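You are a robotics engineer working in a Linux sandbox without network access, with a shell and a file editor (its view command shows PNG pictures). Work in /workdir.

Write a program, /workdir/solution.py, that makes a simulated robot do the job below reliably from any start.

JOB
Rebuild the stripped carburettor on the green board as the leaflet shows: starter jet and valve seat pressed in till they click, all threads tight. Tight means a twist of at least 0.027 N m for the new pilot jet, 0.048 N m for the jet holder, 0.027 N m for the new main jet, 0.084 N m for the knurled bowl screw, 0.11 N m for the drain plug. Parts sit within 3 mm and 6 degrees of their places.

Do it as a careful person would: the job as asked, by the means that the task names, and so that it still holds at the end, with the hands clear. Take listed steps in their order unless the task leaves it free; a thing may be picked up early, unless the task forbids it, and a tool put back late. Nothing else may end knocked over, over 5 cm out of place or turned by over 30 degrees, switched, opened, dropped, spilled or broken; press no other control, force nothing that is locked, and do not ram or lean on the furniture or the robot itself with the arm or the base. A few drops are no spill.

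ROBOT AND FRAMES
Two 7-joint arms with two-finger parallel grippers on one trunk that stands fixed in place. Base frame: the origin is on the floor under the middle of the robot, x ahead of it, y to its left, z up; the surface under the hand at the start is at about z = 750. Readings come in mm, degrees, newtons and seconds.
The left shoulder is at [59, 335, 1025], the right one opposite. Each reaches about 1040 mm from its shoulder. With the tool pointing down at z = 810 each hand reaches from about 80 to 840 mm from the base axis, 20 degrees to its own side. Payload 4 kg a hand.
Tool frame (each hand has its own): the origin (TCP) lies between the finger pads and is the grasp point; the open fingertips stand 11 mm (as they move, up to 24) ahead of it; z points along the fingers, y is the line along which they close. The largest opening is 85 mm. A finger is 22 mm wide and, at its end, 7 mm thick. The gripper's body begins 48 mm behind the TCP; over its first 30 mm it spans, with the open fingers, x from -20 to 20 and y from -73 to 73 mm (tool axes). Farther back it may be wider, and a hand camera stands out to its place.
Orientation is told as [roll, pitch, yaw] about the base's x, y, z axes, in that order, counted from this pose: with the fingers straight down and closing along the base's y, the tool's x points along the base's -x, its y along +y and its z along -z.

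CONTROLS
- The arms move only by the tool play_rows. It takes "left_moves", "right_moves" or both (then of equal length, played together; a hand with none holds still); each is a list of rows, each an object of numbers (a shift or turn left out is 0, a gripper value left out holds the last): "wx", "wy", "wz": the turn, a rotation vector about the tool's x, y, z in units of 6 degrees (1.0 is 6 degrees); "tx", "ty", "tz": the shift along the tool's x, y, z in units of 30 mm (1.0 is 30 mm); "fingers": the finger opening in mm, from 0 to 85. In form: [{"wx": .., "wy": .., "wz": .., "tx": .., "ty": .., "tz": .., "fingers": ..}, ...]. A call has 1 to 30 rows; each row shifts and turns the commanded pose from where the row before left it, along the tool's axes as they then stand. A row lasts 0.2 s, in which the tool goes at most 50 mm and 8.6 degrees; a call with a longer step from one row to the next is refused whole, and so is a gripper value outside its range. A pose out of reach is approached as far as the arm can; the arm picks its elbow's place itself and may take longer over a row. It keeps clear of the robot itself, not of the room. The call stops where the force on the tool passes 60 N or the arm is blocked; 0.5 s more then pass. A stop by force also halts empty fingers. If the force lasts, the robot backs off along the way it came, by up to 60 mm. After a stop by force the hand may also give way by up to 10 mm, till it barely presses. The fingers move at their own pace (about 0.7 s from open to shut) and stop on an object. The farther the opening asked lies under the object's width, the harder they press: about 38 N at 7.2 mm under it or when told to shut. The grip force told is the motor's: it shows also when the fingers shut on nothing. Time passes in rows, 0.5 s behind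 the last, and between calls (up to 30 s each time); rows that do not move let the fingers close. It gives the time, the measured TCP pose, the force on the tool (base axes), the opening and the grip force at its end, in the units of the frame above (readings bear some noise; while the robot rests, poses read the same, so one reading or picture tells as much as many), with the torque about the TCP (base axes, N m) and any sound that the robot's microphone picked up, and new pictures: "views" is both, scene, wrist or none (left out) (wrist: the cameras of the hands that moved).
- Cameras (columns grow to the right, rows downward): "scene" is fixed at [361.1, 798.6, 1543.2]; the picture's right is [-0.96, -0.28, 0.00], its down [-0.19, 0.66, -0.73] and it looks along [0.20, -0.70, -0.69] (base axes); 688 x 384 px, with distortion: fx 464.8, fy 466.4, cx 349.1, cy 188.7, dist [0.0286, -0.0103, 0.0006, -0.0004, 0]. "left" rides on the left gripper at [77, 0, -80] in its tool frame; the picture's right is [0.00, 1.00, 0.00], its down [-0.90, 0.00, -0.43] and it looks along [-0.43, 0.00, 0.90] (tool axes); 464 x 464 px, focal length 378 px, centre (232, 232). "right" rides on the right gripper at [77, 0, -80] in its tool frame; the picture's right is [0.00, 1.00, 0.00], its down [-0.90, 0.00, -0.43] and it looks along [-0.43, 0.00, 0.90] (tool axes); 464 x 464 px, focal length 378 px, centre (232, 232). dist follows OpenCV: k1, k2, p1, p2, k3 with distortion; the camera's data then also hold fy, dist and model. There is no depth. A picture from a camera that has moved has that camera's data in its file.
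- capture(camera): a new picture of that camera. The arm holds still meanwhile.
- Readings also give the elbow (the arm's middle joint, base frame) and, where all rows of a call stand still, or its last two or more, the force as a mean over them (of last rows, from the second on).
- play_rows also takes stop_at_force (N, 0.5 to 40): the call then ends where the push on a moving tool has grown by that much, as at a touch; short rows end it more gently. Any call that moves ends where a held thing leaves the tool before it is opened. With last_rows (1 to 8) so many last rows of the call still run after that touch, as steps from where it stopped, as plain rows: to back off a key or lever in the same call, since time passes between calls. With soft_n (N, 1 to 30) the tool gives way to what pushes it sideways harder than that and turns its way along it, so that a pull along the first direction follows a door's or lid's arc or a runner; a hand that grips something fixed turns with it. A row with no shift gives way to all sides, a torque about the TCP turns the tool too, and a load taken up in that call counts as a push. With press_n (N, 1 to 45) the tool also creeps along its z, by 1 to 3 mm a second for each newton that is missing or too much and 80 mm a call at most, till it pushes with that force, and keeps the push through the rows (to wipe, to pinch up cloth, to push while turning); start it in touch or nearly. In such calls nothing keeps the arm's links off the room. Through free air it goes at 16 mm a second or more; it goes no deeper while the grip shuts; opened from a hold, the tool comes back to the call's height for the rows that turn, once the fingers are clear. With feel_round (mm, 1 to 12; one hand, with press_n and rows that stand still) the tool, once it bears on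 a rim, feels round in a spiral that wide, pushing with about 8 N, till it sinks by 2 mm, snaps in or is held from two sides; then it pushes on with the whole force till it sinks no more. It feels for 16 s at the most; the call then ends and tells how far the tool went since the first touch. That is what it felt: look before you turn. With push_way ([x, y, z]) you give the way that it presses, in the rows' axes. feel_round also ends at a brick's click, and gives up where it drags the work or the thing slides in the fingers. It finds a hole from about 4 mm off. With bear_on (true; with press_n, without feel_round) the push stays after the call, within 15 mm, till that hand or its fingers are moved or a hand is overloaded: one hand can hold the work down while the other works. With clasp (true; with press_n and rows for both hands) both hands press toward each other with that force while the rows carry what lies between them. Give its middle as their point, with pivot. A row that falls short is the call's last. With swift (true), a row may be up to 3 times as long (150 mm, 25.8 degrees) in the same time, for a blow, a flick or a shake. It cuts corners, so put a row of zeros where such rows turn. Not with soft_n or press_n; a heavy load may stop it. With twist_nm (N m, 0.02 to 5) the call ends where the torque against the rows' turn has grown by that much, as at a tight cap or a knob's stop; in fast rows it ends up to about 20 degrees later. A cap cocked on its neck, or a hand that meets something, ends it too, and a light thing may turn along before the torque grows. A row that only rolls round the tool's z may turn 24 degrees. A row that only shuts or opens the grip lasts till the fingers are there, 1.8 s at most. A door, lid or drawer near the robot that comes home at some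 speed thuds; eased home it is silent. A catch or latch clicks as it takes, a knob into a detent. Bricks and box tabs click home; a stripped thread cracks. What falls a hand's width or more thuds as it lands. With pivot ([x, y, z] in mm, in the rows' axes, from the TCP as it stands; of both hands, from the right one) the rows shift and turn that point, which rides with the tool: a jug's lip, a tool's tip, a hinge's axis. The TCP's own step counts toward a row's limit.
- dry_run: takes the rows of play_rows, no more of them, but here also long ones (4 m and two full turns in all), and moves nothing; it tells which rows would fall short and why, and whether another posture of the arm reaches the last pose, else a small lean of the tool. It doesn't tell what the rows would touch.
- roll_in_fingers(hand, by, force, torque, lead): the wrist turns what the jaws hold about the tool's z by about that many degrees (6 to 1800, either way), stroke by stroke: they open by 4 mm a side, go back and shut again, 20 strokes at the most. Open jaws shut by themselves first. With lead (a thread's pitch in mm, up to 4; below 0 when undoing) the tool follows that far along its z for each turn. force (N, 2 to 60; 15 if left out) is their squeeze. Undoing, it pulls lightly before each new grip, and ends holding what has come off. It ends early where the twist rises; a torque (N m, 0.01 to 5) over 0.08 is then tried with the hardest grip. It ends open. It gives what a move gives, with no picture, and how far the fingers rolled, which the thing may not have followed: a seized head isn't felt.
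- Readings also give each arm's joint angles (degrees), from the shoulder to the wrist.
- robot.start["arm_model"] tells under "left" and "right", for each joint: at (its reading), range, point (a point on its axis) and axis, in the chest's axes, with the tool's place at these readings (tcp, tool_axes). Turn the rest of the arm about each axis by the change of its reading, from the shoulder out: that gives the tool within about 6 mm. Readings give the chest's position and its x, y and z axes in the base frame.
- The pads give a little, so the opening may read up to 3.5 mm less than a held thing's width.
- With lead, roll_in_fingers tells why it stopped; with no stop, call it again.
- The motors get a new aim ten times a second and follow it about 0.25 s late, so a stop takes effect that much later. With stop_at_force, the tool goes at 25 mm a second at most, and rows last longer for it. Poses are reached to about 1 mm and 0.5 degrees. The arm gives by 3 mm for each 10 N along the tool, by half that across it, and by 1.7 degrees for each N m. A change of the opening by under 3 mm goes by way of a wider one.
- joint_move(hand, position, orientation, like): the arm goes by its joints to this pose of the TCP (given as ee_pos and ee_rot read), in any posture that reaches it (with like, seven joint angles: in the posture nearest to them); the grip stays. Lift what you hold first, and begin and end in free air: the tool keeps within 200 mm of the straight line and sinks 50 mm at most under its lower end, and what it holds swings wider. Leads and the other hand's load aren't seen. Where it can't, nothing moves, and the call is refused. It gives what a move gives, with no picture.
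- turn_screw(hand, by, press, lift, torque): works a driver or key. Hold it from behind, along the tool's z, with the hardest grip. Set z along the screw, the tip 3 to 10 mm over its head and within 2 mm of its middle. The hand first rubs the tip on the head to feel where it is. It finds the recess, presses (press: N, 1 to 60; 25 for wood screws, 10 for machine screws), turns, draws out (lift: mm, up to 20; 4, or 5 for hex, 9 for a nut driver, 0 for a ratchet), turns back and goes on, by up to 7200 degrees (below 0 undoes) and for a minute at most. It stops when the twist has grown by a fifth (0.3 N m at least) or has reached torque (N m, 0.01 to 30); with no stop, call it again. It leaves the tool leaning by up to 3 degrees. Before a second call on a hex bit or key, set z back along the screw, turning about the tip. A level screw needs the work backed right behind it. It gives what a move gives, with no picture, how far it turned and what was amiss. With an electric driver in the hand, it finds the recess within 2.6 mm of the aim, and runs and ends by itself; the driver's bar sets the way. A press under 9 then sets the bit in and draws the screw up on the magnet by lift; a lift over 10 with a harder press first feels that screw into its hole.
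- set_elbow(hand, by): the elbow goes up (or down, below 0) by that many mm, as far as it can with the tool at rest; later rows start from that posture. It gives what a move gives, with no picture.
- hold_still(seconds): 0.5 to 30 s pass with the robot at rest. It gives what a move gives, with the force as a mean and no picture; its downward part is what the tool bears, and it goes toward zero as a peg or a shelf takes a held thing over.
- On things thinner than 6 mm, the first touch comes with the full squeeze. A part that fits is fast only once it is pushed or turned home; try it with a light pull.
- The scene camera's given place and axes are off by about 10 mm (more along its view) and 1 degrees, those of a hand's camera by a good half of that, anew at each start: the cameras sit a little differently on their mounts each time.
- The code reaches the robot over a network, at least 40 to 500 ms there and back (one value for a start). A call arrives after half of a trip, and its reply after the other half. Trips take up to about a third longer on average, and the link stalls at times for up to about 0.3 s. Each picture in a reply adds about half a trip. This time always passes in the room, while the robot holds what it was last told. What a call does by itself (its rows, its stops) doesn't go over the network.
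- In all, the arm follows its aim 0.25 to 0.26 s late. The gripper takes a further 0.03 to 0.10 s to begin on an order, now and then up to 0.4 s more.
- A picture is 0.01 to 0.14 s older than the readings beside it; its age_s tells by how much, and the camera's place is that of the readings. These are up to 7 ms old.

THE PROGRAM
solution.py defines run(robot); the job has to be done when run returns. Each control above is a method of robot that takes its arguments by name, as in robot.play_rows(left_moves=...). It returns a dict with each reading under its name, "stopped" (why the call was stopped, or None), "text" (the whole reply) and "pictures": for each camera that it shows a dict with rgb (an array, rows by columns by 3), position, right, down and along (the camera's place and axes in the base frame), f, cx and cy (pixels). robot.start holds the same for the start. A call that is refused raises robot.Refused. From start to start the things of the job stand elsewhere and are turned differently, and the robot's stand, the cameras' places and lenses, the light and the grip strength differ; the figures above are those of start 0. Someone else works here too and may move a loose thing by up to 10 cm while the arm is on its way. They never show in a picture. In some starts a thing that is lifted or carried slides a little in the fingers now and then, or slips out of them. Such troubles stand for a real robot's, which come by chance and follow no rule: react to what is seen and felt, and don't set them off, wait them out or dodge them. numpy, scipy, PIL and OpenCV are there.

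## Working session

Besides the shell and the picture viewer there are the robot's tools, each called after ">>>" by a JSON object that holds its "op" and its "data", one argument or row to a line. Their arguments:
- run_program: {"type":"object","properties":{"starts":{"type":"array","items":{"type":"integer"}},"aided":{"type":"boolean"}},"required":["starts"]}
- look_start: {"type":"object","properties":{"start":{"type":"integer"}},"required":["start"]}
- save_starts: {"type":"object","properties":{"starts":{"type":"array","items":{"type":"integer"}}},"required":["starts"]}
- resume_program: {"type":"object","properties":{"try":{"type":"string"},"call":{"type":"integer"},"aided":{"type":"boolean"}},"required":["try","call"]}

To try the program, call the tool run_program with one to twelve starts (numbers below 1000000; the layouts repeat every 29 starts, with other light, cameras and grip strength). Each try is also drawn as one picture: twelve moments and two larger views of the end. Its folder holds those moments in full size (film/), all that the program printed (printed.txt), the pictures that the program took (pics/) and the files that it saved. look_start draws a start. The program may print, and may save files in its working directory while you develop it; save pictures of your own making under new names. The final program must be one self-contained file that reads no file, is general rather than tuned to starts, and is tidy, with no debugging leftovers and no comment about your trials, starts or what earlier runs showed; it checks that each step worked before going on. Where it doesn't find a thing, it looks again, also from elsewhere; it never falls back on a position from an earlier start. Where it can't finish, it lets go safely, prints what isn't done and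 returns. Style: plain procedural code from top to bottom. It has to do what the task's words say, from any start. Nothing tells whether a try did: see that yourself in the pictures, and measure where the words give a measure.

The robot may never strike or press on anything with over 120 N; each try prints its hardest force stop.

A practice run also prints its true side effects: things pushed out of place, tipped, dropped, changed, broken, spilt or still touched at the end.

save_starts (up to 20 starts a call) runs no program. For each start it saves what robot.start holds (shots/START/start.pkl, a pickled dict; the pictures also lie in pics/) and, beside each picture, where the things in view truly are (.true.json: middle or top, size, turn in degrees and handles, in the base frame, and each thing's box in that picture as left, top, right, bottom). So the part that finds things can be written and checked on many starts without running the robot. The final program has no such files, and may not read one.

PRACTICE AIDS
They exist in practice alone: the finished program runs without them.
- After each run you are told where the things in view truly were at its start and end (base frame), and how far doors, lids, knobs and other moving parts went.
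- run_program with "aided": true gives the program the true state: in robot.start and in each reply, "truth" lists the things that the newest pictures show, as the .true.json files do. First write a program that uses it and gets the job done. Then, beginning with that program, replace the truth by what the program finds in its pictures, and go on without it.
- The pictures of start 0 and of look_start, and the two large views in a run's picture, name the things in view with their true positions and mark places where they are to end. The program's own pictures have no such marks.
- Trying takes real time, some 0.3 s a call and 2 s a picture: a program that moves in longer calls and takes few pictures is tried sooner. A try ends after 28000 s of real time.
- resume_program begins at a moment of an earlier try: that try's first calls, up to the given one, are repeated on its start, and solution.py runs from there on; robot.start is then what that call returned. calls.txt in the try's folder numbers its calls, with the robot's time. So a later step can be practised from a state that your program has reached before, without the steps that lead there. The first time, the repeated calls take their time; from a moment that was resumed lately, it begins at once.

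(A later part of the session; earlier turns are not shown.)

```bash
cd /workdir && cat src/60_travel.py
```

```text
# ---------------------------------------------------------------- what stands where, and ways around it

def assembly(apart_from=None):
    """The body with those of the fitted parts that can be seen."""
    names = list(state["fitted"])
    names = names[names.index("float bowl"):] if "float bowl" in names else names
    return joined(BODY, *[placed(SHAPES[name], state["fitted"][name]) for name in names if name != apart_from])


def fixtures(apart_from=None):
    body = solids_at(assembly(apart_from), state["body"]) if state["body"] is not None else []
    return solids_at(RACKS, state["board"]) + body


def loose_solids(apart_from=None):
    return [solid for name, guess in likeliest(state["guesses"]).items() if name != apart_from
            for solid in solids_at(SHAPES[name], guess["pose"])]


def obstacles(apart_from=None):
    return solids_at(joined(SLAB, SURROUNDINGS), state["board"]) + fixtures(apart_from) + loose_solids(apart_from)


def raised(hand, pose):
    """The pose, lifted till the hand and its load are above everything on the board."""
    corners = [block_solid(*block)["corners"] for block in gripper_blocks(0)]
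    if state["held"]:
        corners.append(apply(state["held"]["grip"], corners_of(state["held"]["name"])))
    return leaned(hand, shifted(pose, max(SAFE_Z - apply(pose, np.vstack(corners))[:, 2].min(), 0) * Z))


def way_up(hand, pose, gap):
    """Poses that lead from this one to above everything: straight up, or first back along the tool from under the body."""
    body = solids_at(BODY, state["body"]) if state["body"] is not None and pose[2, 3] < BOARD_Z + DECK else []
    for back in (0, 25, 50, 75):
        start = pose @ frame(-back * Z)
        if all(clearance(shifted(start, rise * Z), gap, body) > 0.3 for rise in range(12, 100, 12)):
            return [start] * (back > 0) + [raised(hand, start)]
    return [raised(hand, pose)]


def travel(hand, goal, fingers=None):
    """Go to the goal: straight if the hand is empty and the way is clear, else up, across and down."""
    if state["busy"] not in (None, hand):
        park(state["busy"])
    state["busy"] = hand
    gaps, solids = (opening(hand), fingers or opening(hand)), obstacles()
    if not state["held"] and all(clearance(pose, gap, solids) > 8 for pose in way_through(hand, [goal], 25) for gap in gaps):
        move(hand, goal, fingers=fingers)
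    else:
        move(hand, *way_up(hand, tool(hand), gaps[0]))
        move(hand, *way_up(hand, goal, gaps[1])[::-1], goal, fingers=fingers)


def park(hand):
    """Take the hand aside, and the arm back to its plain posture if it has strayed from that."""
    place = np.array([400.0, 540.0 * SIDE[hand], 1010.0])
    yaw = heading(place - state["shoulder"][hand]) + 90 * SIDE[hand]
    move(hand, *way_up(hand, tool(hand), opening(hand)))
    joints = np.array(state["now"][hand + "_joint angles"])
    if joints[1] > 0 and joints[5] > 0 and abs(joints[[0, 2, 4]]).max() < 100:
        move(hand, frame(place, pointing_down(yaw)))
    else:
        move(hand, leaned(hand, shifted(tool(hand), 60 * Z)))
        call("joint_move", hand=hand, position=place.tolist(), orientation=[0.0, 0.0, wrap(yaw)],
             like=[-30.0, 20.0, 0.0, 90.0, 0.0, 70.0, 90.0])
    state["busy"] = None


# ---------------------------------------------------------------- looking

def calibrate(hand, view):
    """Find how the camera sits on the hand, from this view and one with the fingers nearly shut."""
    set_fingers(hand, 20)
    pair = [view, look(hand)]
    mount, match = mount_from_fingers(pair)
    if match > 0.7:
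        state["mount"][hand], state["calibration"][hand] = mount, pair


def survey(distance=300, around=None):
    """Pictures of the board and the bench beside it, or of the part of them around a point."""
    views, inset = [], 0.6 * (300 - distance)
    for hand in sorted(HANDS, key=lambda hand: hand != state["busy"]):
        ys = SIDE[hand] * np.arange(0.185 * distance, 420, 0.385 * distance)
        for x, y, far in [(-inset, y, False) for y in ys[::-1]] + [(inset - 30, y, True) for y in ys]:
            point = apply(state["board"], [x, y, 0])
            if around is not None and abs(point[1] - around[1]) > 140:
                continue
            yaw = 180 if far else SIDE[hand] * max(0, SIDE[hand] * heading(point - state["shoulder"][hand]) + 22)
            solids, poses = obstacles(), [aimed(hand, point, yaw, d) for d in range(distance, 301, 20)]
            travel(hand, next((pose for pose in poses if clearance(pose, 85, solids) > 12), poses[-1]), 85)
            views.append(look(hand))
            if hand not in state["calibration"] and abs(y) < 200:
                calibrate(hand, views[-1])
    return views


def look_closely(points, hiding, distance=165):
    """Two pictures of the points, from two sides, past the solids that could hide them."""
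    point, solids, hand = points.mean(0), obstacles(), state["busy"]
    if hand is None or stretch(hand, frame(point + 70 * Z, TOOL_DOWN)) > ARM_REACH + (30 if point[2] > 830 else -30):
        hand = nearest_hand(point)
    azimuth, present = heading(point - state["shoulder"][hand]), present_wrist_turn(hand)
    hiding = [solid for solid in hiding if outside(solid, points).min() > 0.5]
    for farther, lean in product((0, 35, 85, 135), (0, 20)):
        poses = {u: aimed(hand, point, azimuth + u, distance + farther, lean) for u in range(30, 331, 20)}
        good = [u for u, pose in poses.items() if reachable(hand, pose) and clearance(pose, 85, solids) > 10
                and not hidden(points, apply(pose, CAMERA_PLACE), hiding, 0).any()]
        pairs = [(0.3 * abs(a - present) + abs(abs(a - b) - 80), a, b) for a, b in product(good, good) if abs(a - b) >= 40]
        if pairs:
            views = []
            for u in min(pairs)[1:]:
                travel(hand, poses[u], 85)
                views.append(look(hand))
            return views
    raise Trouble("there is no free sight of the place")


def find_body():
    for distance in (300, 260):
        views = survey(distance)
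        state["board"], _ = fit_board(views, board_from_colour(views))
        pose, match = body_from_survey(views, assembly())
        if match > 0.28:
            state["body"] = pose
            return views
    raise Trouble("the carburettor's body was not found")


def refit_body(views, apart_from=None, others=()):
    """Refine the body's pose; it is taken to have been pushed only if that fits clearly better."""
    shape, starts = assembly(apart_from), [state["body"]]
    stayed = fit_pose(views, shape, state["body"], [0.5, 0.5, 0.1, 0.02, 0.02, 0.5], (2.5, 1.5, 1.5), others)
    if stayed[1] < 0.45:
        slid = [slide_pose(views, shape, state["body"] @ frame(rotation=turn(spin * Z)), 22, 2, 2.5, others)
                for spin in range(-24, 25, 3)]
        starts += [pose for pose, _ in sorted(slid, key=lambda fit: -fit[1])[:2]]
    pushed = max((fit_pose(views, shape, pose, [3, 3, 0.1, 0.02, 0.02, 3], (8, 5, 3, 2, 1.5), others) for pose in starts),
                 key=lambda fit: fit[1])
    pose, match = pushed if pushed[1] > stayed[1] + 0.05 else stayed
    if match < 0.25:
        raise Trouble("the body is not where it was")
    state["body"] = pose


def look_at_body():
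    views = look_closely(apply(state["body"], [[0, 0, DECK + 20]]), [], 200)
    refit_body(views)
    return views


def unfitted():
    return [name for name in PLACES if name not in state["fitted"]]


def forget(name, pose):
    """Drop all guesses at the place where this part is thought to be."""
    state["guesses"] = [guess for guess in state["guesses"] if not same_place(guess, {"name": name, "pose": pose})]


def remember(name, pose, spread=None):
    """Note where the part should be. With a spread, or on its rack, a close look also tries this very pose."""
    if name in RACKED and np.linalg.norm((pose - state["board"] @ RACKED[name])[:3, 3]) < 8:
        spread = RACK_SPREAD
    state["guesses"].append({"name": name, "pose": pose, "merit": 1.0, "known": spread})


def inspect(guess):
    """Replace the guesses at this place by what a close look shows there."""
    name, pose = guess["name"], guess["pose"]
    spot, large = centre(name, pose), size_of(name) > 20
    forget(name, pose)
    hiding = fixtures() + loose_solids()
    state["guesses"].append(guess)
    points = spot + np.outer((10, 25) if large else (0, 4), Z)
    try:
        views = look_closely(apply(pose, [22 * Z, 54 * Z]) if name in SCREWS else points, hiding, 200 if large else 165)
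    finally:
        forget(name, pose)
    others, found = fixtures(), []
    if guess.get("known"):
        pose = slide_pose(views, SHAPES[name], pose, 8, 1, 1.5, others)[0]
        merit, pose = refine(views, name, pose, guess["known"], others)
        found.append({"name": name, "pose": pose, "merit": merit + 0.3 * (merit > 0.3), "known": guess["known"]})
    kinds = [name] if large or name in RACKED else [kind for kind in unfitted() if kind not in RACKED and kind not in LARGE]
    for toppled in (False, True):
        if not any(guess["merit"] > 0.55 for guess in found):
            found += [guess for kind in kinds for guess in recognise(views, kind, [spot], 9 if large else 6, toppled, others)]
    state["guesses"] += [dict(guess, close=True) for guess in found if guess["merit"] > LEAST_MERIT.get(guess["name"], 0.34)]


def searches(around):
    """Views to search, with the levels and the point to search around: near that point first, then everywhere."""
    yield [], (), None
    if around is not None:
        yield survey(240, around), (0, 10), around
        if np.linalg.norm((around - state["body"][:3, 3])[:2]) < 150:
            yield look_at_body(), (DECK + 41 * ("float bowl" in state["fitted"]),), state["body"][:3, 3]
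    for distance, levels in ((300, (0,)), (200, (0, 10))):
        views = survey(distance)
        yield views, levels, None
        for bench_end in apply(state["board"], [(-40, -540, 0), (-40, 540, 0)]):
            yield views, (0,), bench_end


def find(name):
    """The part's pose from a close look. If it is not where it was thought to be, search again, wider and closer."""
    last, around = likeliest(state["guesses"]).get(name), state["lost"]
    if around is None and last and last["merit"] > 0.45:
        around = centre(name, last["pose"])
    for guess in state["guesses"]:
        guess["close"] = False
    for views, levels, point in searches(around):
        for level in levels:
            search(views, [name], fixtures(), level, point)
        for _ in range(6):
            guess = likeliest(state["guesses"]).get(name)
            if guess is None:
                break
            if guess.get("close"):
                state["lost"] = None
                return guess["pose"]
            inspect(guess)
    raise Trouble("it was not found")
```

```bash
cd /workdir && cat src/70_plan.py
```

```text
# ---------------------------------------------------------------- planning grips
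# A hold is the tool's pose in the part's frame. In the frame of a part that lies on its side, x points up.

def home(name, foot=None):
    """The part's pose in the body's frame when it is home, or on its way there with its foot at this height."""
    (x, y), *_, final = PLACES[name]
    foot = final if foot is None else foot
    if name == COLLAR:
        return frame((foot, 0, BARREL_Z), turn(180 * Z) @ LYING)
    pose = frame((x, y, DECK + foot))
    if name != "float bowl" and "float bowl" in state["fitted"]:
        return state["fitted"]["float bowl"] @ inverse(home("float bowl")) @ pose
    return pose


def spins(pose, period):
    return [pose @ frame(rotation=turn(spin * Z)) for spin in range(0, 360, period)]


def upright_hold(name, lean, offset, rise=0.0):
    width, point, _ = GRIPS[name]
    axes = pointing_down(0, lean)
    rise += max(11 * np.sin(np.radians(abs(lean))) - 1.5, 0)
    return frame(point + rise * Z - axes @ [offset, 0, fingertip(width)], axes)


def sideways_hold(name, lean, height):
    """The fingers just clear of the ground on which the part lies, and end at this height over its foot."""
    width, axes = GRIPS[name][0], pointing_down(0, lean)
    corners = np.array([(x, 0, fingertip(width)) for x in (-11, 11)]) @ axes.T
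    return frame(np.array([max(1 - width / 2, -4), 0, height]) - corners.min(0), axes)


def flat_holds(name):
    """Holds for a thin part on the ground, each with a cost. Level fingertips would ride up on it, so they lean on a corner."""
    choices = ((1, 15, 5), (2, 30, 5), (4, -15, 5)) if name == "gasket" else ((3, 45, 0), (4, 57, 0), (12, 33, 1), (16, -30, 1))
    holds = []
    for cost, lean, behind in choices:
        axes, side = pointing_down(0, lean), np.sign(lean)
        holds.append((cost, frame([side * behind, 0, 0.5] - axes @ [-11 * side, 0, fingertip(GRIPS[name][0])], axes)))
    return holds


def both_ways(name, holds):
    """These holds and, if the part looks different when turned half round, the same ones from its other side."""
    return [(cost, turned(hold, spin * Z, GRIPS[name][1])) for cost, hold in holds for spin in range(0, SYMMETRY.get(name, 1), 180)]


def fitting_holds(name):
    """The holds with which the part can be put in its place, each with a cost."""
    width, _, offset = GRIPS[name]
    if name == COLLAR:
        return [(abs(lean - 65) / 10 + (7 - depth) / 2, hold) for depth, lean in product((7, -2), (73, 65, 55, 45, 30))
                for hold in spins(frame(rotation=pointing_down(0, lean)) @ frame((depth - fingertip(width)) * Z), 180)]
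    leans = (0,) if name in PRESSED or name in THREADS and name not in SCREWS else (0, -10, 10, -20, 20)
    holds = [(abs(lean) / 5, upright_hold(name, lean, side)) for lean in leans for side in {offset, -offset}]
    if name in SCREWS:
        holds += [(lean / 5, hold) for lean in (45, 55, 65) for hold in spins(sideways_hold(name, lean, 37), 180)]
    if name in THIN:
        holds += [(cost + 6, hold) for cost, hold in flat_holds(name)]
    return both_ways(name, holds)


def lies_of(name, pose):
    """The poses in which the part looks the same as in this one."""
    if name == COLLAR and abs(pose[2, 2]) > 0.5:
        return spins(pose @ frame(rotation=turn(180 * X * (pose[2, 2] < 0))), 15)
    if abs(pose[2, 2]) > 0.5:
        return spins(pose, SYMMETRY.get(name, 15))
    lie = pose @ frame(rotation=turn(heading(pose[2, :2]) * Z))
    return [lie, lie @ frame(rotation=turn(180 * X))] if name == COLLAR else [lie]


def open_width(name):
    return GRIPS[name][0] * (1.16 if SYMMETRY.get(name) == 60 else 1) + (12 if size_of(name) > 24 else 6)


def on_body(pose):
    return pose[2, 3] > BOARD_Z + 60


def lift_of(name, pose):
    return (60 if name in SCREWS else 25) * (way_out(name) if on_body(pose) else Z)


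def best_poses(poses, gaps, solids, way, preferred_turn=None):
    """For each hand the cost of the best of these tool poses, and that pose. The hand comes and goes by this way."""
    best = {}
    for pose in poses:
        hands = [hand for hand in HANDS if reachable(hand, pose, 2) and reachable(hand, shifted(pose, way))]
        if hands:
            near = near_line(solids, pose[:3, 3], apply(pose, -300 * Z), 120)
            room = min(clearance(pose, gap, near) for gap in gaps)
            for hand in hands if room > 0.3 and clearance(shifted(pose, way), gaps[-1], near) > 0.3 else ():
                turning = abs(wrist_turn(hand, pose) - (preferred_turn or present_wrist_turn(hand)))
                cost = 8 / min(room + 1, 9) + turning / (60 if preferred_turn else 300) + max(stretch(hand, pose) - 690, 0) / 20
                best[hand] = min(best.get(hand, (np.inf, None)), (cost, pose), key=lambda option: option[0])
    return best


def over_fingertips(name, target, hold):
    """The target, raised by as much as the fingertips stand out under the part."""
    return shifted(target, max(apply(target, corners_of(name))[:, 2].min() - lowest_tip(target @ hold, GRIPS[name][0]), 0) * Z)


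def ways_between(name, picks, puts, grip, cost, **details):
    """The ways for those hands that can both take the part and put it down with this grip."""
    return [{"cost": cost + picks[hand][0] + puts[hand][0] + 0.5 * (hand != state["busy"]), "hand": hand, "name": name,
             "pick": picks[hand][1], "target": puts[hand][1] @ grip, "grip": grip, **details} for hand in picks.keys() & puts.keys()]


def plan(name, pose, targets, holds, way=25 * Z, preferred_turn=None):
    """The best way to take the part from its pose to one of the targets, or None."""
    solids, width, gap, lift, options = obstacles(name), GRIPS[name][0], open_width(name), lift_of(name, pose), []
    for cost, hold in sorted(holds, key=lambda hold: hold[0]):
        if options and cost > min(option["cost"] for option in options) - 2.5:
            break
        picks = best_poses([lie @ hold for lie in lies_of(name, pose)], (width, gap), solids, lift)
        puts = best_poses([over_fingertips(name, target, hold) @ hold for target in targets if picks],
                          (width, width + 4), solids, way, preferred_turn)
        options += ways_between(name, picks, puts, inverse(hold), cost, lift=lift, width=width, gap=gap)
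    return min(options, key=lambda option: option["cost"], default=None)


def way_out(name):
    return state["body"][:3, 0] if name == COLLAR else Z


def plan_fitting(name, pose):
    body, (_, mouth, _, held, _) = state["body"], PLACES[name]
    if name not in RACKED and pose[2, 2] < 0.85:
        return None
    period = 360 if name == COLLAR else SYMMETRY[name] if SYMMETRY.get(name, 0) > 60 else 15
    rolled = name in THREADS and name not in SCREWS and not GRIPS[name][2]
    lowest = held if name in PRESSED or name in THREADS else held + 3.2
    return plan(name, pose, spins(body @ home(name, lowest), period), fitting_holds(name),
                (mouth - lowest + 6) * way_out(name), 335 if rolled else None)


def free_places(name, reserved=()):
    """A few poses on or beside the board with room around the part, the handiest for both arms first."""
    extent = [(-25, -25, 0), (25, 25, 0)] if name in SCREWS else corners_of(name)
    (x0, y0, z0), (x1, y1, _) = np.min(extent, 0), np.max(extent, 0)
    column, solids, scored, places = blocks((x0, x1, y0, y1, z0, 100)), fixtures() + loose_solids(name), [], []
    stands = [solid for pose in (state["body"], *reserved) for solid in solids_at(STAND, pose)]
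    for x, y, yaw in product(range(-105, 106, 15), range(-360, 361, 15), (0, 90) if name in LARGE else (0,)):
        spot = grounded(apply(state["board"], [x, y, 0])) + Z
        pose = frame(spot - z0 * Z, state["board"][:3, :3] @ turn(yaw * Z))
        solid = solids_at(column, pose)[0]
        apart = separation(solid, stands) + size_of(name) / 2
        if apart > 48 and (on_board(solid["corners"], 4).all() or not on_board(solid["corners"], -20).any()):
            room = separation(solid, near_line(solids, spot, spot, 100))
            reach = max(np.linalg.norm(spot - shoulder) for shoulder in state["shoulder"].values())
            if room > 14:
                scored.append((max(reach, 700) - 3 * min(room, 35) - 2 * min(apart, 80), pose))
    for _, pose in sorted(scored, key=lambda pair: pair[0]):
        if all(np.linalg.norm(pose[:3, 3] - other[:3, 3]) > 40 for other in places):
            places.append(pose)
    return places[:8]


def plan_toppling(name, pose, place):
    """A way to put a part that stands on its head down so that it falls on its side."""
    holds = [(rise, frame(rotation=turn(180 * X)) @ upright_hold(name, 0, offset, rise + 2 - length_of(name) - GRIPS[name][1][2]))
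             for offset in (-6, 6) for rise in (0, 2)]
    targets = [resting(name, turn(yaw * Z) @ turn(125 * Y), place[:3, 3], place[2, 3] + 1) for yaw in range(0, 360, 30)]
    return plan(name, pose, targets, holds)


def plan_standing(name, pose, place):
    """A way to stand the part up at this place."""
    if pose[2, 2] < 0.5:
        holds = [(abs(lean - 30) / 10, hold) for lean in (30, 40, 50)
                 for hold in spins(sideways_hold(name, lean, min(length_of(name) - 7.5 - lean / 4, 1)), 180)]
    elif name in THIN:
        holds = both_ways(name, flat_holds(name))
    else:
        holds = both_ways(name, [(abs(lean) / 8 + abs(offset) / 4 + rise / 2, upright_hold(name, lean, offset, rise - abs(lean) / 10))
                                 for lean, offset, rise in product((0, -15, 15, -30, 30, -45, 45), (0, -5, 5, -8, 8, -9.5, 9.5), (0, 2.5))])
    return plan(name, pose, spins(place, 180 if name in LARGE else 15), holds)


def plan_lying(name, pose, place):
    """A way to lay a lying part down at this place, turned so that it can be stood up or fitted from there."""
    targets = [resting(name, turn(yaw * Z) @ LYING, place[:3, 3], place[2, 3]) for yaw in range(0, 360, 20)]
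    good = [bool(plan_fitting(name, target) if name in SCREWS else plan_standing(name, target, place)) for target in targets]
    targets = list(compress(targets, ndimage.minimum_filter1d(good, 3, mode="wrap")))
    length = length_of(name)
    holds = [(abs(lean - 90) / 10 + abs(shift) / 4, hold)
             for lean, shift in product((90, 70, 110, 50, 130), np.arange(-2, 3) * max(4, length / 6))
             for hold in spins(sideways_hold(name, lean, length * 0.6 - 10 + shift), 180)]
    return plan(name, pose, targets, holds) if targets else None


def plan_plucking(name, pose, place):
    """A way to get the part out of a tight spot, with any hold that has room, and to put it down as it lay."""
    points, solids, options = apply(pose, SHAPES[name]["edges"][:, :3]), obstacles(name), []
    spots = apply(pose, [z * Z for z in (54, 36, 22, 8)]) if name in SCREWS else [centre(name, pose)]
    heights = [(spot, spot[2] - max(floors_near(spot, 0, fixtures()), default=BOARD_Z)) for spot in spots]
    targets = [resting(name, turn(yaw * Z) @ pose[:3, :3], place[:3, 3], grounded(place[:3, 3])[2] + 1) for yaw in range(0, 360, 30)]
    for lean, offset, (spot, height), yaw in product((0, -20, 20, -40, 40, -55, 55), (0, -5, 5, -9, 9), heights, range(0, 360, 15)):
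        axes, cost = pointing_down(yaw, lean), abs(lean) / 10 + abs(offset) / 4
        if options and abs(lean) / 10 > min(option["cost"] for option in options) - 2.5:
            break
        depth = min((height - 0.9 + min(axes[2, 0] * (x - offset) for x in (-11, 11))) / -axes[2, 2], 5)
        local = (points - spot) @ axes + offset * X
        across = local[(abs(local[:, 0]) < 12) & (local[:, 2] < depth + 1), 1]
        if depth > 0 and len(across) and (width := np.ptp(across)) < 75:
            pick = frame(spot + axes @ [-offset, across.min() + width / 2, depth - fingertip(width)], axes)
            picks = best_poses([pick], (width + 5,), solids + solids_at(SHAPES[name], pose), 25 * Z)
            puts = best_poses([target @ inverse(pose) @ pick for target in targets if picks], (width + 5,), solids, 25 * Z)
            options += ways_between(name, picks, puts, inverse(pick) @ pose, cost + width / 8,
                                    lift=25 * Z, width=min(width, GRIPS[name][0]), gap=width + 5)
    return min(options, key=lambda option: option["cost"], default=None)


def plan_relay(name, pose, reserved=()):
    """A way to put the part down again: off the reserved places, or so that it is a step nearer to being fitted."""
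    places = [place for place in free_places(name, reserved) if reserved or name in SCREWS or plan_fitting(name, place)]
    ways = chain((plan_toppling(name, pose, place) for place in places[:3] if pose[2, 2] < -0.5),
                 (plan_standing(name, pose, place) for place in places if pose[2, 2] > -0.5 and name not in SCREWS),
                 (plan_lying(name, pose, place) for place in places[:3] if abs(pose[2, 2]) < 0.5),
                 (plan_plucking(name, pose, place) for place in places[:2] if name not in THIN))
    return next(filter(None, ways), None)


def crowded(body):
    """The loose parts that the hand cannot get at when the body stands at this pose."""
    solids = solids_at(joined(STAND, blocks((-55, 68, -32, 32, 0, DECK + 40))), body)
    return {name for name, guess in likeliest(state["guesses"]).items()
            if np.linalg.norm(guess["pose"][:3, 3] - body[:3, 3]) < 170 and name != COLLAR and guess["pose"][2, 2] > 0.8
            and not any(clearance(lie @ upright_hold(name, lean, 0), open_width(name), solids) > 2
                        for lean in ((0,) if name in RACKED else (0, 15, -15)) for lie in lies_of(name, guess["pose"]))}


def workable(body, spare):
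    """Whether the hands reach all places on the body when it stands at this pose."""
    def reach(hands, name):
        point = apply(body @ home(name), GRIPS[name][1] + 28 * Z)
        return any(stretch(hand, frame(point, TOOL_DOWN)) < ARM_REACH - spare for hand in hands)

    collar = [body @ home(COLLAR, 85) @ hold for _, hold in fitting_holds(COLLAR)[2:6]]
    return (reach(["right"], "drain plug") and all(reach(HANDS, name) for name in (*PRESSED, *THREADS))
            and any(reachable("right", pose, spare) for pose in collar))


def plan_body_move():
    """The way, just over the board, to a near workable pose of the body, and the loose parts that stand in it."""
    body, options, best = state["body"], [], (np.inf, None, None)
    points = {name: apply(guess["pose"], corners_of(name)) for name, guess in likeliest(state["guesses"]).items()}
    racks = np.vstack([apply(state["board"], RACKS["edges"][:, :3]), *[points.pop(name) for name in RACKED if name in points]])
    stuck = crowded(body) | set(RACKED)

    def room(pose, among):
        return (abs(apply(inverse(pose), among)[:, :2]) - [60, 55]).max(1).min()

    def free(way, among, at_end):
        return room(way[-1], among) > at_end and min(room(pose, among) for pose in way) > min(room(body, among) - 1, 6)

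    for x, y in product(range(-180, 81, 10), range(-200, 201, 10)):
        place = body[:3, 3] + [x, y, 0]
        left, right = (np.linalg.norm((place - state["shoulder"][hand])[:2]) for hand in HANDS)
        if on_board(place, 62) and right < 690:
            options += [(np.hypot(x, y) + abs(spin) + 60 * (left > 675), x, y, spin) for spin in range(-150, 151, 15)]
    for cost, x, y, spin in sorted(options):
        if cost > best[0]:
            break
        way = [frame(body[:3, 3] + [s * x, s * y, 0], turn(s * spin * Z) @ body[:3, :3]) for s in np.linspace(0.125, 1, 8)]
        if free(way, racks, 8) and workable(way[-1], 10):
            blockers = {name for name in points if not free(way, points[name], 16)}
            if cost + 70 * len(blockers) < best[0] and not (blockers := blockers | crowded(way[-1])) & stuck:
                cost += sum(70 + size_of(name) for name in blockers)
                best = min(best, (cost, way, sorted(blockers)), key=lambda option: option[0])
    return best[1:]
```

```bash
cd /workdir && cat src/80_handle.py
```

```text
# ---------------------------------------------------------------- taking and putting

def advance(hand, way, distance, force=5.0):
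    """Go this far along the way, the last of it slowly. Returns whether something was touched."""
    local, quick = tool(hand)[:3, :3].T @ way, int(max(distance - 8, 0) // 3)
    slow = int((distance - 3 * quick) // 1.2) + 1
    return play(hand, [row(3 * local)] * quick + [row((distance - 3 * quick) / slow * local)] * slow, stop_at_force=force)


def rise(hand, height):
    move(hand, leaned(hand, shifted(tool(hand), height * Z)))


def has_hold(way):
    """Whether the fingers squeeze something as wide as the part. A slim part may also be held by its shank."""
    least = way["width"] - 5 if way["width"] > 15 else 1.5
    return least < opening(way["hand"]) < way["gap"] - 3 and state["now"][way["hand"] + "_grip_force"] > 2


def see_grip(view, spread, slides=(0,)):
    """Find how the held part sits in the fingers: within the spread of where it was taken, or slid down from there."""
    name, taken = state["held"]["name"], state["held"]["taken"]
    if not has_hold(state["held"]):
        raise Trouble("it has slipped out of the fingers")
    local = dict(view, nominal=inverse(view["tool"]) @ view["nominal"], mount=None,
                 gripper=solids_at(blocks(*finger_blocks(view["gap"])), np.eye(4)))
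    pivot = frame(apply(inverse(taken), (fingertip(view["gap"]) - 4) * Z))
    shape, fits = placed(SHAPES[name], inverse(pivot)), []
    for slide in slides:
        start = shifted(taken @ pivot, -slide * view["tool"][2, :3])
        pose, match = fit_pose([local], shape, start, [*spread, 0.4, 2, 0.5], (4, 3, 2, 1.5))
        fits.append((match - 0.04 * (slide > 0), pose @ inverse(pivot)))
    match, pose = max(fits, key=lambda fit: fit[0])
    if match > 0.25:
        straight = size_of(name) < 20 and angle_between(pose[:3, 2], taken[:3, 2]) < 4
        state["held"]["grip"] = frame(pose[:3, 3], taken[:3, :3]) if straight else pose


def take(way):
    """Go down from above the part, grip it and lift it."""
    hand, name, goal = way["hand"], way["name"], way["pick"]
    origin, up, width = goal @ way["grip"], unit(way["lift"]), way["width"]
    if not advance(hand, -up, 24, 7):
        settle(hand, goal, 0.6)
    elif (tool(hand) - goal)[:3, 3] @ up > 2.5:
        raise Trouble("the fingers met something on their way down")
    flat = name in THIN and lowest_tip(inverse(way["grip"]), width) > 0
    if flat:
        set_fingers(hand, width + 7)
        advance(hand, -up, 5, 2)
        set_fingers(hand, width + 3.5)
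    set_fingers(hand, width - 4.5 if flat or name == "copper washer" else 0)
    forget(name, origin)
    if not has_hold(way):
        state["empty"].append(centre(name, origin))
        raise Trouble("the fingers did not get it")
    view = look(hand)
    grip = shifted(way["grip"], (inverse(view["tool"]) @ goal)[:3, 3] * [1, 0, 1])
    state["held"] = dict(way, taken=grip, grip=grip, origin=origin)
    see_grip(view, [1, 0.5, 0.3 if abs(goal[2, 2]) > 0.98 else 1.0])
    state["held"]["taken"] = state["held"]["grip"]
    move(hand, shifted(goal, way["lift"]))


def pick_up(name, planner):
    """Find the part and take it by the planner's way. A last look tells whether it was moved in the meantime."""
    doubted = np.zeros((4, 4))
    for _ in range(4):
        pose = find(name)
        way = planner(pose)
        if way is None:
            raise Trouble(f"there is no way to get at the {name}")
        hand, above = way["hand"], shifted(way["pick"], 25 * unit(way["lift"]))
        travel(hand, above, way["gap"])
        settle(hand, above, 0.7)
        merit, _ = refine([look(hand)], name, pose, [1, 1, 0.3, 1, 1, 1], fixtures() + loose_solids(name))
        if merit > 0.3 or np.linalg.norm((pose - doubted)[:3, 3]) < 3:
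            take(way)
            return way
        doubted = pose
    raise Trouble(f"the {name} does not stay in its place")


def release(hand):
    gap, state["held"] = state["held"]["gap"], None
    set_fingers(hand, gap - 1.5)
    rise(hand, 25)


def put_down(hand, target):
    name, lift = state["held"]["name"], lift_of(state["held"]["name"], target)
    above = leaned(hand, shifted(target @ inverse(state["held"]["grip"]), lift))
    travel(hand, above)
    settle(hand, above, 0.7)
    advance(hand, -unit(lift), np.linalg.norm(lift) + 4)
    pose = target if name in RACKED else tool(hand) @ state["held"]["grip"]
    release(hand)
    remember(name, pose)


def let_go():
    """Put back what the hand holds, or note where it was lost; then take the hand up."""
    hand, held = state["busy"], state["held"]
    if hand:
        call("hold_still", seconds=1.0)
        if held and has_hold(held):
            put_down(hand, held["origin"])
        elif held:
            state["lost"] = centre(held["name"], tool(hand) @ held["grip"])
            if np.linalg.norm((state["lost"] - centre(held["name"], held["origin"]))[:2]) < 30:
                remember(held["name"], held["origin"])
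        state["held"] = None
        if state["now"][hand + "_grip_force"] > 2:
            set_fingers(hand, opening(hand) + 7)
        move(hand, *way_up(hand, tool(hand), opening(hand)))


def carry_body(way):
    """Take the body by its flange and carry it along the way, just over the board."""
    options = []
    for hand, hold in product(HANDS, spins(frame((DECK - 12 + fingertip(62)) * Z, TOOL_DOWN), 180)):
        poses = [pose @ hold for pose in (state["body"], *way)]
        turns = np.array([wrist_turn(hand, pose) for pose in poses])
        if abs(turns - 180).max() < 166 and abs(np.diff(turns)).max() < 90:
            options.append((max(stretch(hand, pose) for pose in poses), hand, [leaned(hand, pose) for pose in poses]))
    if not options:
        raise Trouble("the wrist cannot turn the body that far")
    _, hand, poses = min(options, key=lambda option: option[0])
    travel(hand, leaned(hand, shifted(poses[0], 40 * Z)), 85)
    move(hand, shifted(poses[0], 15 * Z))
    if advance(hand, -Z, 15, 7):
        raise Trouble("the fingers met something beside the body's flange")
    settle(hand, poses[0], 1.0)
    set_fingers(hand, 0)
    if not 56 < opening(hand) < 66:
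        raise Trouble("the fingers did not get the body's flange")
    move(hand, *[shifted(pose, 8 * Z) for pose in poses], poses[-1], step=12)
    set_fingers(hand, 80)
    rise(hand, 45)
    state["body"] = way[-1]
    look_at_body()


def make_room():
    """Bring the body to where the hands can work on it and get at the parts around it."""
    for _ in range(5):
        if workable(state["body"], 4) and not crowded(state["body"]):
            return
        way, blockers = plan_body_move()
        if way is None:
            return
        for name in blockers:
            relay = pick_up(name, lambda pose: plan_relay(name, pose, way))
            put_down(relay["hand"], relay["target"])
        if not blockers:
            carry_body(way)


def fetch(name):
    """Take the part so that it can be fitted, by way of other spots if it stands badly for that."""
    for _ in range(6):
        way = pick_up(name, lambda pose: plan_fitting(name, pose) or plan_relay(name, pose))
        if on_body(way["target"]):
            return way
        put_down(way["hand"], way["target"])
    raise Trouble("it could not be stood up")


# ---------------------------------------------------------------- fitting

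def insert(way):
    """Bring the held part over its place, correct by what the camera shows, and feel it in."""
    hand, name, held = way["hand"], way["name"], state["held"]
    _, mouth, inside, lowest, _ = PLACES[name]
    spin = (inverse(state["body"] @ home(name)) @ way["target"])[:3, :3]
    stages = [mouth + 3, *[inside + 5] * (mouth - inside > 17), lowest - 2]

    def goal(foot, aside=(0, 0)):
        return state["body"] @ home(name, foot) @ frame((*aside, 0), spin) @ inverse(held["grip"])

    travel(hand, leaned(hand, goal(mouth + 20)))
    for attempt, aside in enumerate([(0, 0)] * 4 + [*ring(1.6, sides=4), (0, 0), *ring(3, sides=5)]):
        view = look(hand)
        see_grip(view, [0.3, 0.5, 0.7], (0, 2, 4, 6))
        refit_body([view], None, solids_at(SHAPES[name], view["tool"] @ held["grip"]))
        move(hand, goal(mouth + 3, aside))
        for start, end in zip(stages, stages[1:]):
            settle(hand, goal(start, aside), 0.4)
            if advance(hand, -way_out(name), start - end, 12 if name == COLLAR else 5):
                break
        reached = inverse(state["body"] @ home(name, 0)) @ tool(hand)
        x, y, foot = (reached @ held["grip"])[:3, 3]
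        if name == "gasket":
            foot = min(foot, lowest_tip(reached, opening(hand)) + 2.5)
        if foot < inside and (np.hypot(x, y) < 0.9 or inside < mouth - 1 or attempt > 2) and has_hold(held):
            return
        move(hand, goal(mouth + 6, aside), step=10)
    raise Trouble("it does not go in")


def press_on(name, force):
    """Press on the part's top with the shut fingertips. Returns whether they met it at the right height."""
    top, solids = state["body"] @ home(name) @ frame(length_of(name) * Z), obstacles(name)
    options = [(cost + abs(x) / 20 + abs(y) / 5 + (hand != state["busy"]), hand, pose)
               for x, y in product((0, -3, 3, -6, 6), (0, -2, 2))
               for hand, (cost, pose) in best_poses([spun @ frame((x, y, fingertip(0) - 0.5), TOOL_DOWN) for spun in spins(top, 15)],
                                                    (0,), solids, 20 * Z).items()]
    if not options:
        raise Trouble(f"there is no room to press on the {name}")
    _, hand, pose = min(options, key=lambda option: option[0])
    travel(hand, shifted(pose, 20 * Z), 0)
    settle(hand, shifted(pose, 9 * Z), 0.6)
    advance(hand, -Z, 10, 3)
    play(hand, [row()] * 8, press_n=force)
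    height = tool(hand)[2, 3] - pose[2, 3]
    rise(hand, 25)
    return -2 < height < 3


def press_home(name):
    """Press the part till it has clicked in, and not popped out since."""
    for force in (8, 14, 22):
        down = press_on(name, force)
        if down and state["unlatched"] <= 0:
            return True
    return down


def press_again():
    """A pop tells that a pressed part has come out of its catch. The valve seat can be pressed through its needle."""
    fitted = state["fitted"]
    names = ["float needle" if "float needle" in fitted else "valve seat"] * ("twin float" not in fitted) + ["starter jet"]
    for force, name in product((10, 14, 18), names):
        if state["unlatched"] > 0 and name in fitted and "float bowl" not in fitted:
            press_on(name, force)
    if state["unlatched"] > 0:
        print("A pressed part may not be in its catch.")


def stroke(hand, name, sweep, pivot, twist):
    """Shut the fingers and turn the part, following its thread. Returns the degrees turned and whether the twist rose."""
    count, before = int(np.ceil(sweep / (8 if pivot else 23.5))), present_wrist_turn(hand)
    rows = [row(THREADS[name][0] * sweep / 360 / count * Z, sweep / count * Z)] * count
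    options = {key: value for key, value in (("pivot", pivot), ("twist_nm", twist)) if value}
    stopped = play(hand, [row(fingers=0)] + rows, **options)
    return before - present_wrist_turn(hand), stopped


def turning_pose(hand, name, foot):
    """The tool's pose for turning the part: midway through a short stroke, or at the start of a long one."""
    axis, offset = state["body"] @ home(name, foot), GRIPS[name][2]
    if not offset:
        return min((spun @ upright_hold(name, 0, 0) for spun in spins(axis, 5)), key=lambda pose: abs(wrist_turn(hand, pose) - 340))
    poses = [spun @ upright_hold(name, 0, side) for spun, side in zip(spins(axis, 180), (offset, -offset))]
    return min((pose for pose in poses if abs(wrist_turn(hand, pose) - 180) < 125),
               key=lambda pose: abs(wrist_turn(hand, pose) - present_wrist_turn(hand)))


def short_stroke(hand, name, pose, twist):
    """Grip anew and turn the part by as much as its neighbours leave room for."""
    axis, gap = (state["body"] @ home(name))[:3, 3], open_width(name) - 1
    if abs(wrap(yaw_of(pose) - yaw_of(tool(hand)))) > 45:
        set_fingers(hand, gap)
        rise(hand, 25)
        move(hand, shifted(pose, 25 * Z))
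        settle(hand, shifted(pose, 25 * Z))
    move(hand, pose, turned(pose, 33 * Z, axis), first=[row(fingers=gap)])
    settle(hand, turned(pose, 33 * Z, axis), 0.8)
    return stroke(hand, name, 66, [*map(float, apply(inverse(pose), axis)[:2]), 0.0], twist)


def long_stroke(hand, name, point, twist):
    """Open, roll the wrist back by whole sixths of a turn, grip anew at this point and turn the part."""
    back = 60 * max((345 - present_wrist_turn(hand)) // 60, 0)
    count = int(np.ceil(back / 23.5))
    play(hand, [row(fingers=open_width(name) - 1)] + [row(rotation=-back / max(count, 1) * Z)] * count)
    settle(hand, frame(point, pointing_down(yaw_of(tool(hand)))), 0.8)
    return stroke(hand, name, min(300, present_wrist_turn(hand) - 12), None, twist)


def screw_home(name):
    """Turn the part stroke by stroke. Returns whether it is tight: the twist has stopped strokes in a row early."""
    final, (pitch, degrees, twist), offset = PLACES[name][-1], THREADS[name], GRIPS[name][2]
    hand, early, aside = state["busy"], 0, np.zeros(3)
    if state["held"]:
        pivot, state["held"] = [*map(float, state["held"]["grip"][:2, 3]), 0.0], None
        state["turned"], _ = stroke(hand, name, min(24 if offset else 230, present_wrist_turn(hand) - 12), pivot, None)
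    else:
        hand = min(HANDS, key=lambda other: stretch(other, turning_pose(other, name, final)) > ARM_REACH - 4 or 0.5 * (other != hand))
        pose = turning_pose(hand, name, final + 5)
        travel(hand, leaned(hand, shifted(pose, 20 * Z)), open_width(name) - 1)
        settle(hand, leaned(hand, shifted(pose, 20 * Z)))
        if advance(hand, -Z, 19, 5):
            rise(hand, 25)
            return False
        move(hand, pose)
    tight, most = False, max(state["turned"], degrees) + 900
    while not tight and state["turned"] < most:
        to_go = degrees - state["turned"]
        pose = turning_pose(hand, name, final + max(pitch * to_go / 360 - 0.5, 0.4))
        limit = twist if to_go > -300 else 0.75 * twist
        if offset:
            done, stopped = short_stroke(hand, name, pose, limit if to_go < 350 else None)
        else:
            done, stopped = long_stroke(hand, name, pose[:3, 3] + aside, limit)
            pull = np.array(state["now"][hand + "_contact_force"]) * [1, 1, 0]
            aside += 0.2 * pull * (1 - 3 / max(np.linalg.norm(pull), 3))
        if opening(hand) < GRIPS[name][0] / 2:
            break
        state["turned"] += done
        early = (early + 1 if done < 50 else 1) if stopped else 0
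        tight = early >= (2 if to_go - done < 100 else 5)
    set_fingers(hand, open_width(name) - 1)
    rise(hand, 25)
    return tight


def see_fitted(name):
    """Look at the part's place. Returns the merit of the best fit there and that pose."""
    large = size_of(name) > 24 and name not in SCREWS
    top = apply(state["body"] @ home(name), length_of(name) * Z)
    views = look_closely(top[None], [] if large else fixtures(name), 200 if large else 165)
    refit_body(views, name, solids_at(SHAPES[name], state["body"] @ home(name)))
    return fit_at_place(views, name)


def fit_at_place(views, name):
    final, large = PLACES[name][-1], size_of(name) > 24 and name not in SCREWS
    spread, others = [1.5, 1.5, 1.5, 3, 3, 3] if large else [0.5, 0.5, 1.5, 1, 1, 15], solids_at(assembly(name), state["body"])
    tries = [spun for higher in (0, 2.5, 5) for spun in spins(state["body"] @ home(name, final + higher), 20)
             [:3 if SYMMETRY.get(name) == 60 else 1]]
    tries += [pose @ frame((x, y, 0)) for pose in tries[1:] for x, y in ring(6, sides=4) if large]
    return max((refine(views, name, pose, spread, others) for pose in tries), key=lambda fit: fit[0])


def check_fitted(name):
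    """Whether the part is seen at home. If it is missing, or lies askew and cannot be driven home, it counts as loose again."""
    merit, pose = see_fitted(name)
    miss = inverse(state["body"] @ home(name)) @ pose
    if merit > 0.3 and np.linalg.norm(miss[:3, 3]) < 2.5 and angle_between(miss[:3, 2], Z) < 5:
        state["fitted"][name] = home(name) @ frame(miss[:3, 3] * [1, 1, 0], turn(yaw_of(miss) * Z))
        return True
    if merit <= 0.3 or name not in (*THREADS, *PRESSED):
        del state["fitted"][name]
        state["lost"] = pose[:3, 3]
        if merit > 0.3:
            remember(name, pose, [1, 1, 1, 3, 3, 3])
    return False


def recover(name):
    """After a trouble: free the hand, find the body again, and see whether a part that was lost has dropped into its place."""
    let_go()
    try:
        look_at_body()
    except Trouble:
        find_body()
    place = (state["body"] @ home(name))[:3, 3]
    if state["lost"] is not None and np.linalg.norm((state["lost"] - place)[:2]) < 20 and see_fitted(name)[0] > 0.45:
        state["fitted"][name], state["turned"], state["lost"] = home(name), 0.0, None


def fit_part(name):
    """Fit the part and check it. Returns whether it is home."""
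    troubled, state["unlatched"], state["lost"] = False, int(name in PRESSED), None
    for _ in range(8):
        try:
            if troubled:
                recover(name)
            if (troubled or not state["fitted"]) and "drain plug" not in state["fitted"]:
                make_room()
            troubled = False
            if name not in state["fitted"]:
                insert(fetch(name))
                state["fitted"][name], state["turned"] = home(name), 0.0
                if name in SCREWS or name not in THREADS:
                    release(state["busy"])
            firm = press_home(name) if name in PRESSED else screw_home(name) if name in THREADS else True
            if check_fitted(name) and firm:
                press_again()
                return True
            print(f"The {name} is not home yet.")
        except Trouble as trouble:
            print(f"Trouble with the {name}: {trouble}.")
            troubled = True
    return False


def take_stock():
    """Find the board, the body and the loose parts. The racks tell where the others stand."""
    views = find_body()
    for name, pose in RACKED.items():
        remember(name, state["board"] @ pose)
    search(views, [name for name in SIGHTING if name not in RACKED], fixtures() + loose_solids())


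def run(robot):
    begin(robot)
    to_do = list(PLACES)
    try:
        state["board"] = board_from_colour([make_view(robot.start["pictures"][hand], hand, tool(hand), opening(hand))
                                            for hand in HANDS])
        park("right")
        state["busy"] = "left"
        take_stock()
        while to_do and fit_part(to_do[0]):
            to_do.pop(0)
    except Trouble as trouble:
        print(f"Giving up: {trouble}.")
    try:
        let_go()
        if state["busy"]:
            park(state["busy"])
    except Trouble as trouble:
        print(f"The hand could not be taken aside: {trouble}.")
    print("Not fitted: " + ", ".join(to_do) + "." if to_do else "The carburettor is rebuilt.")
```

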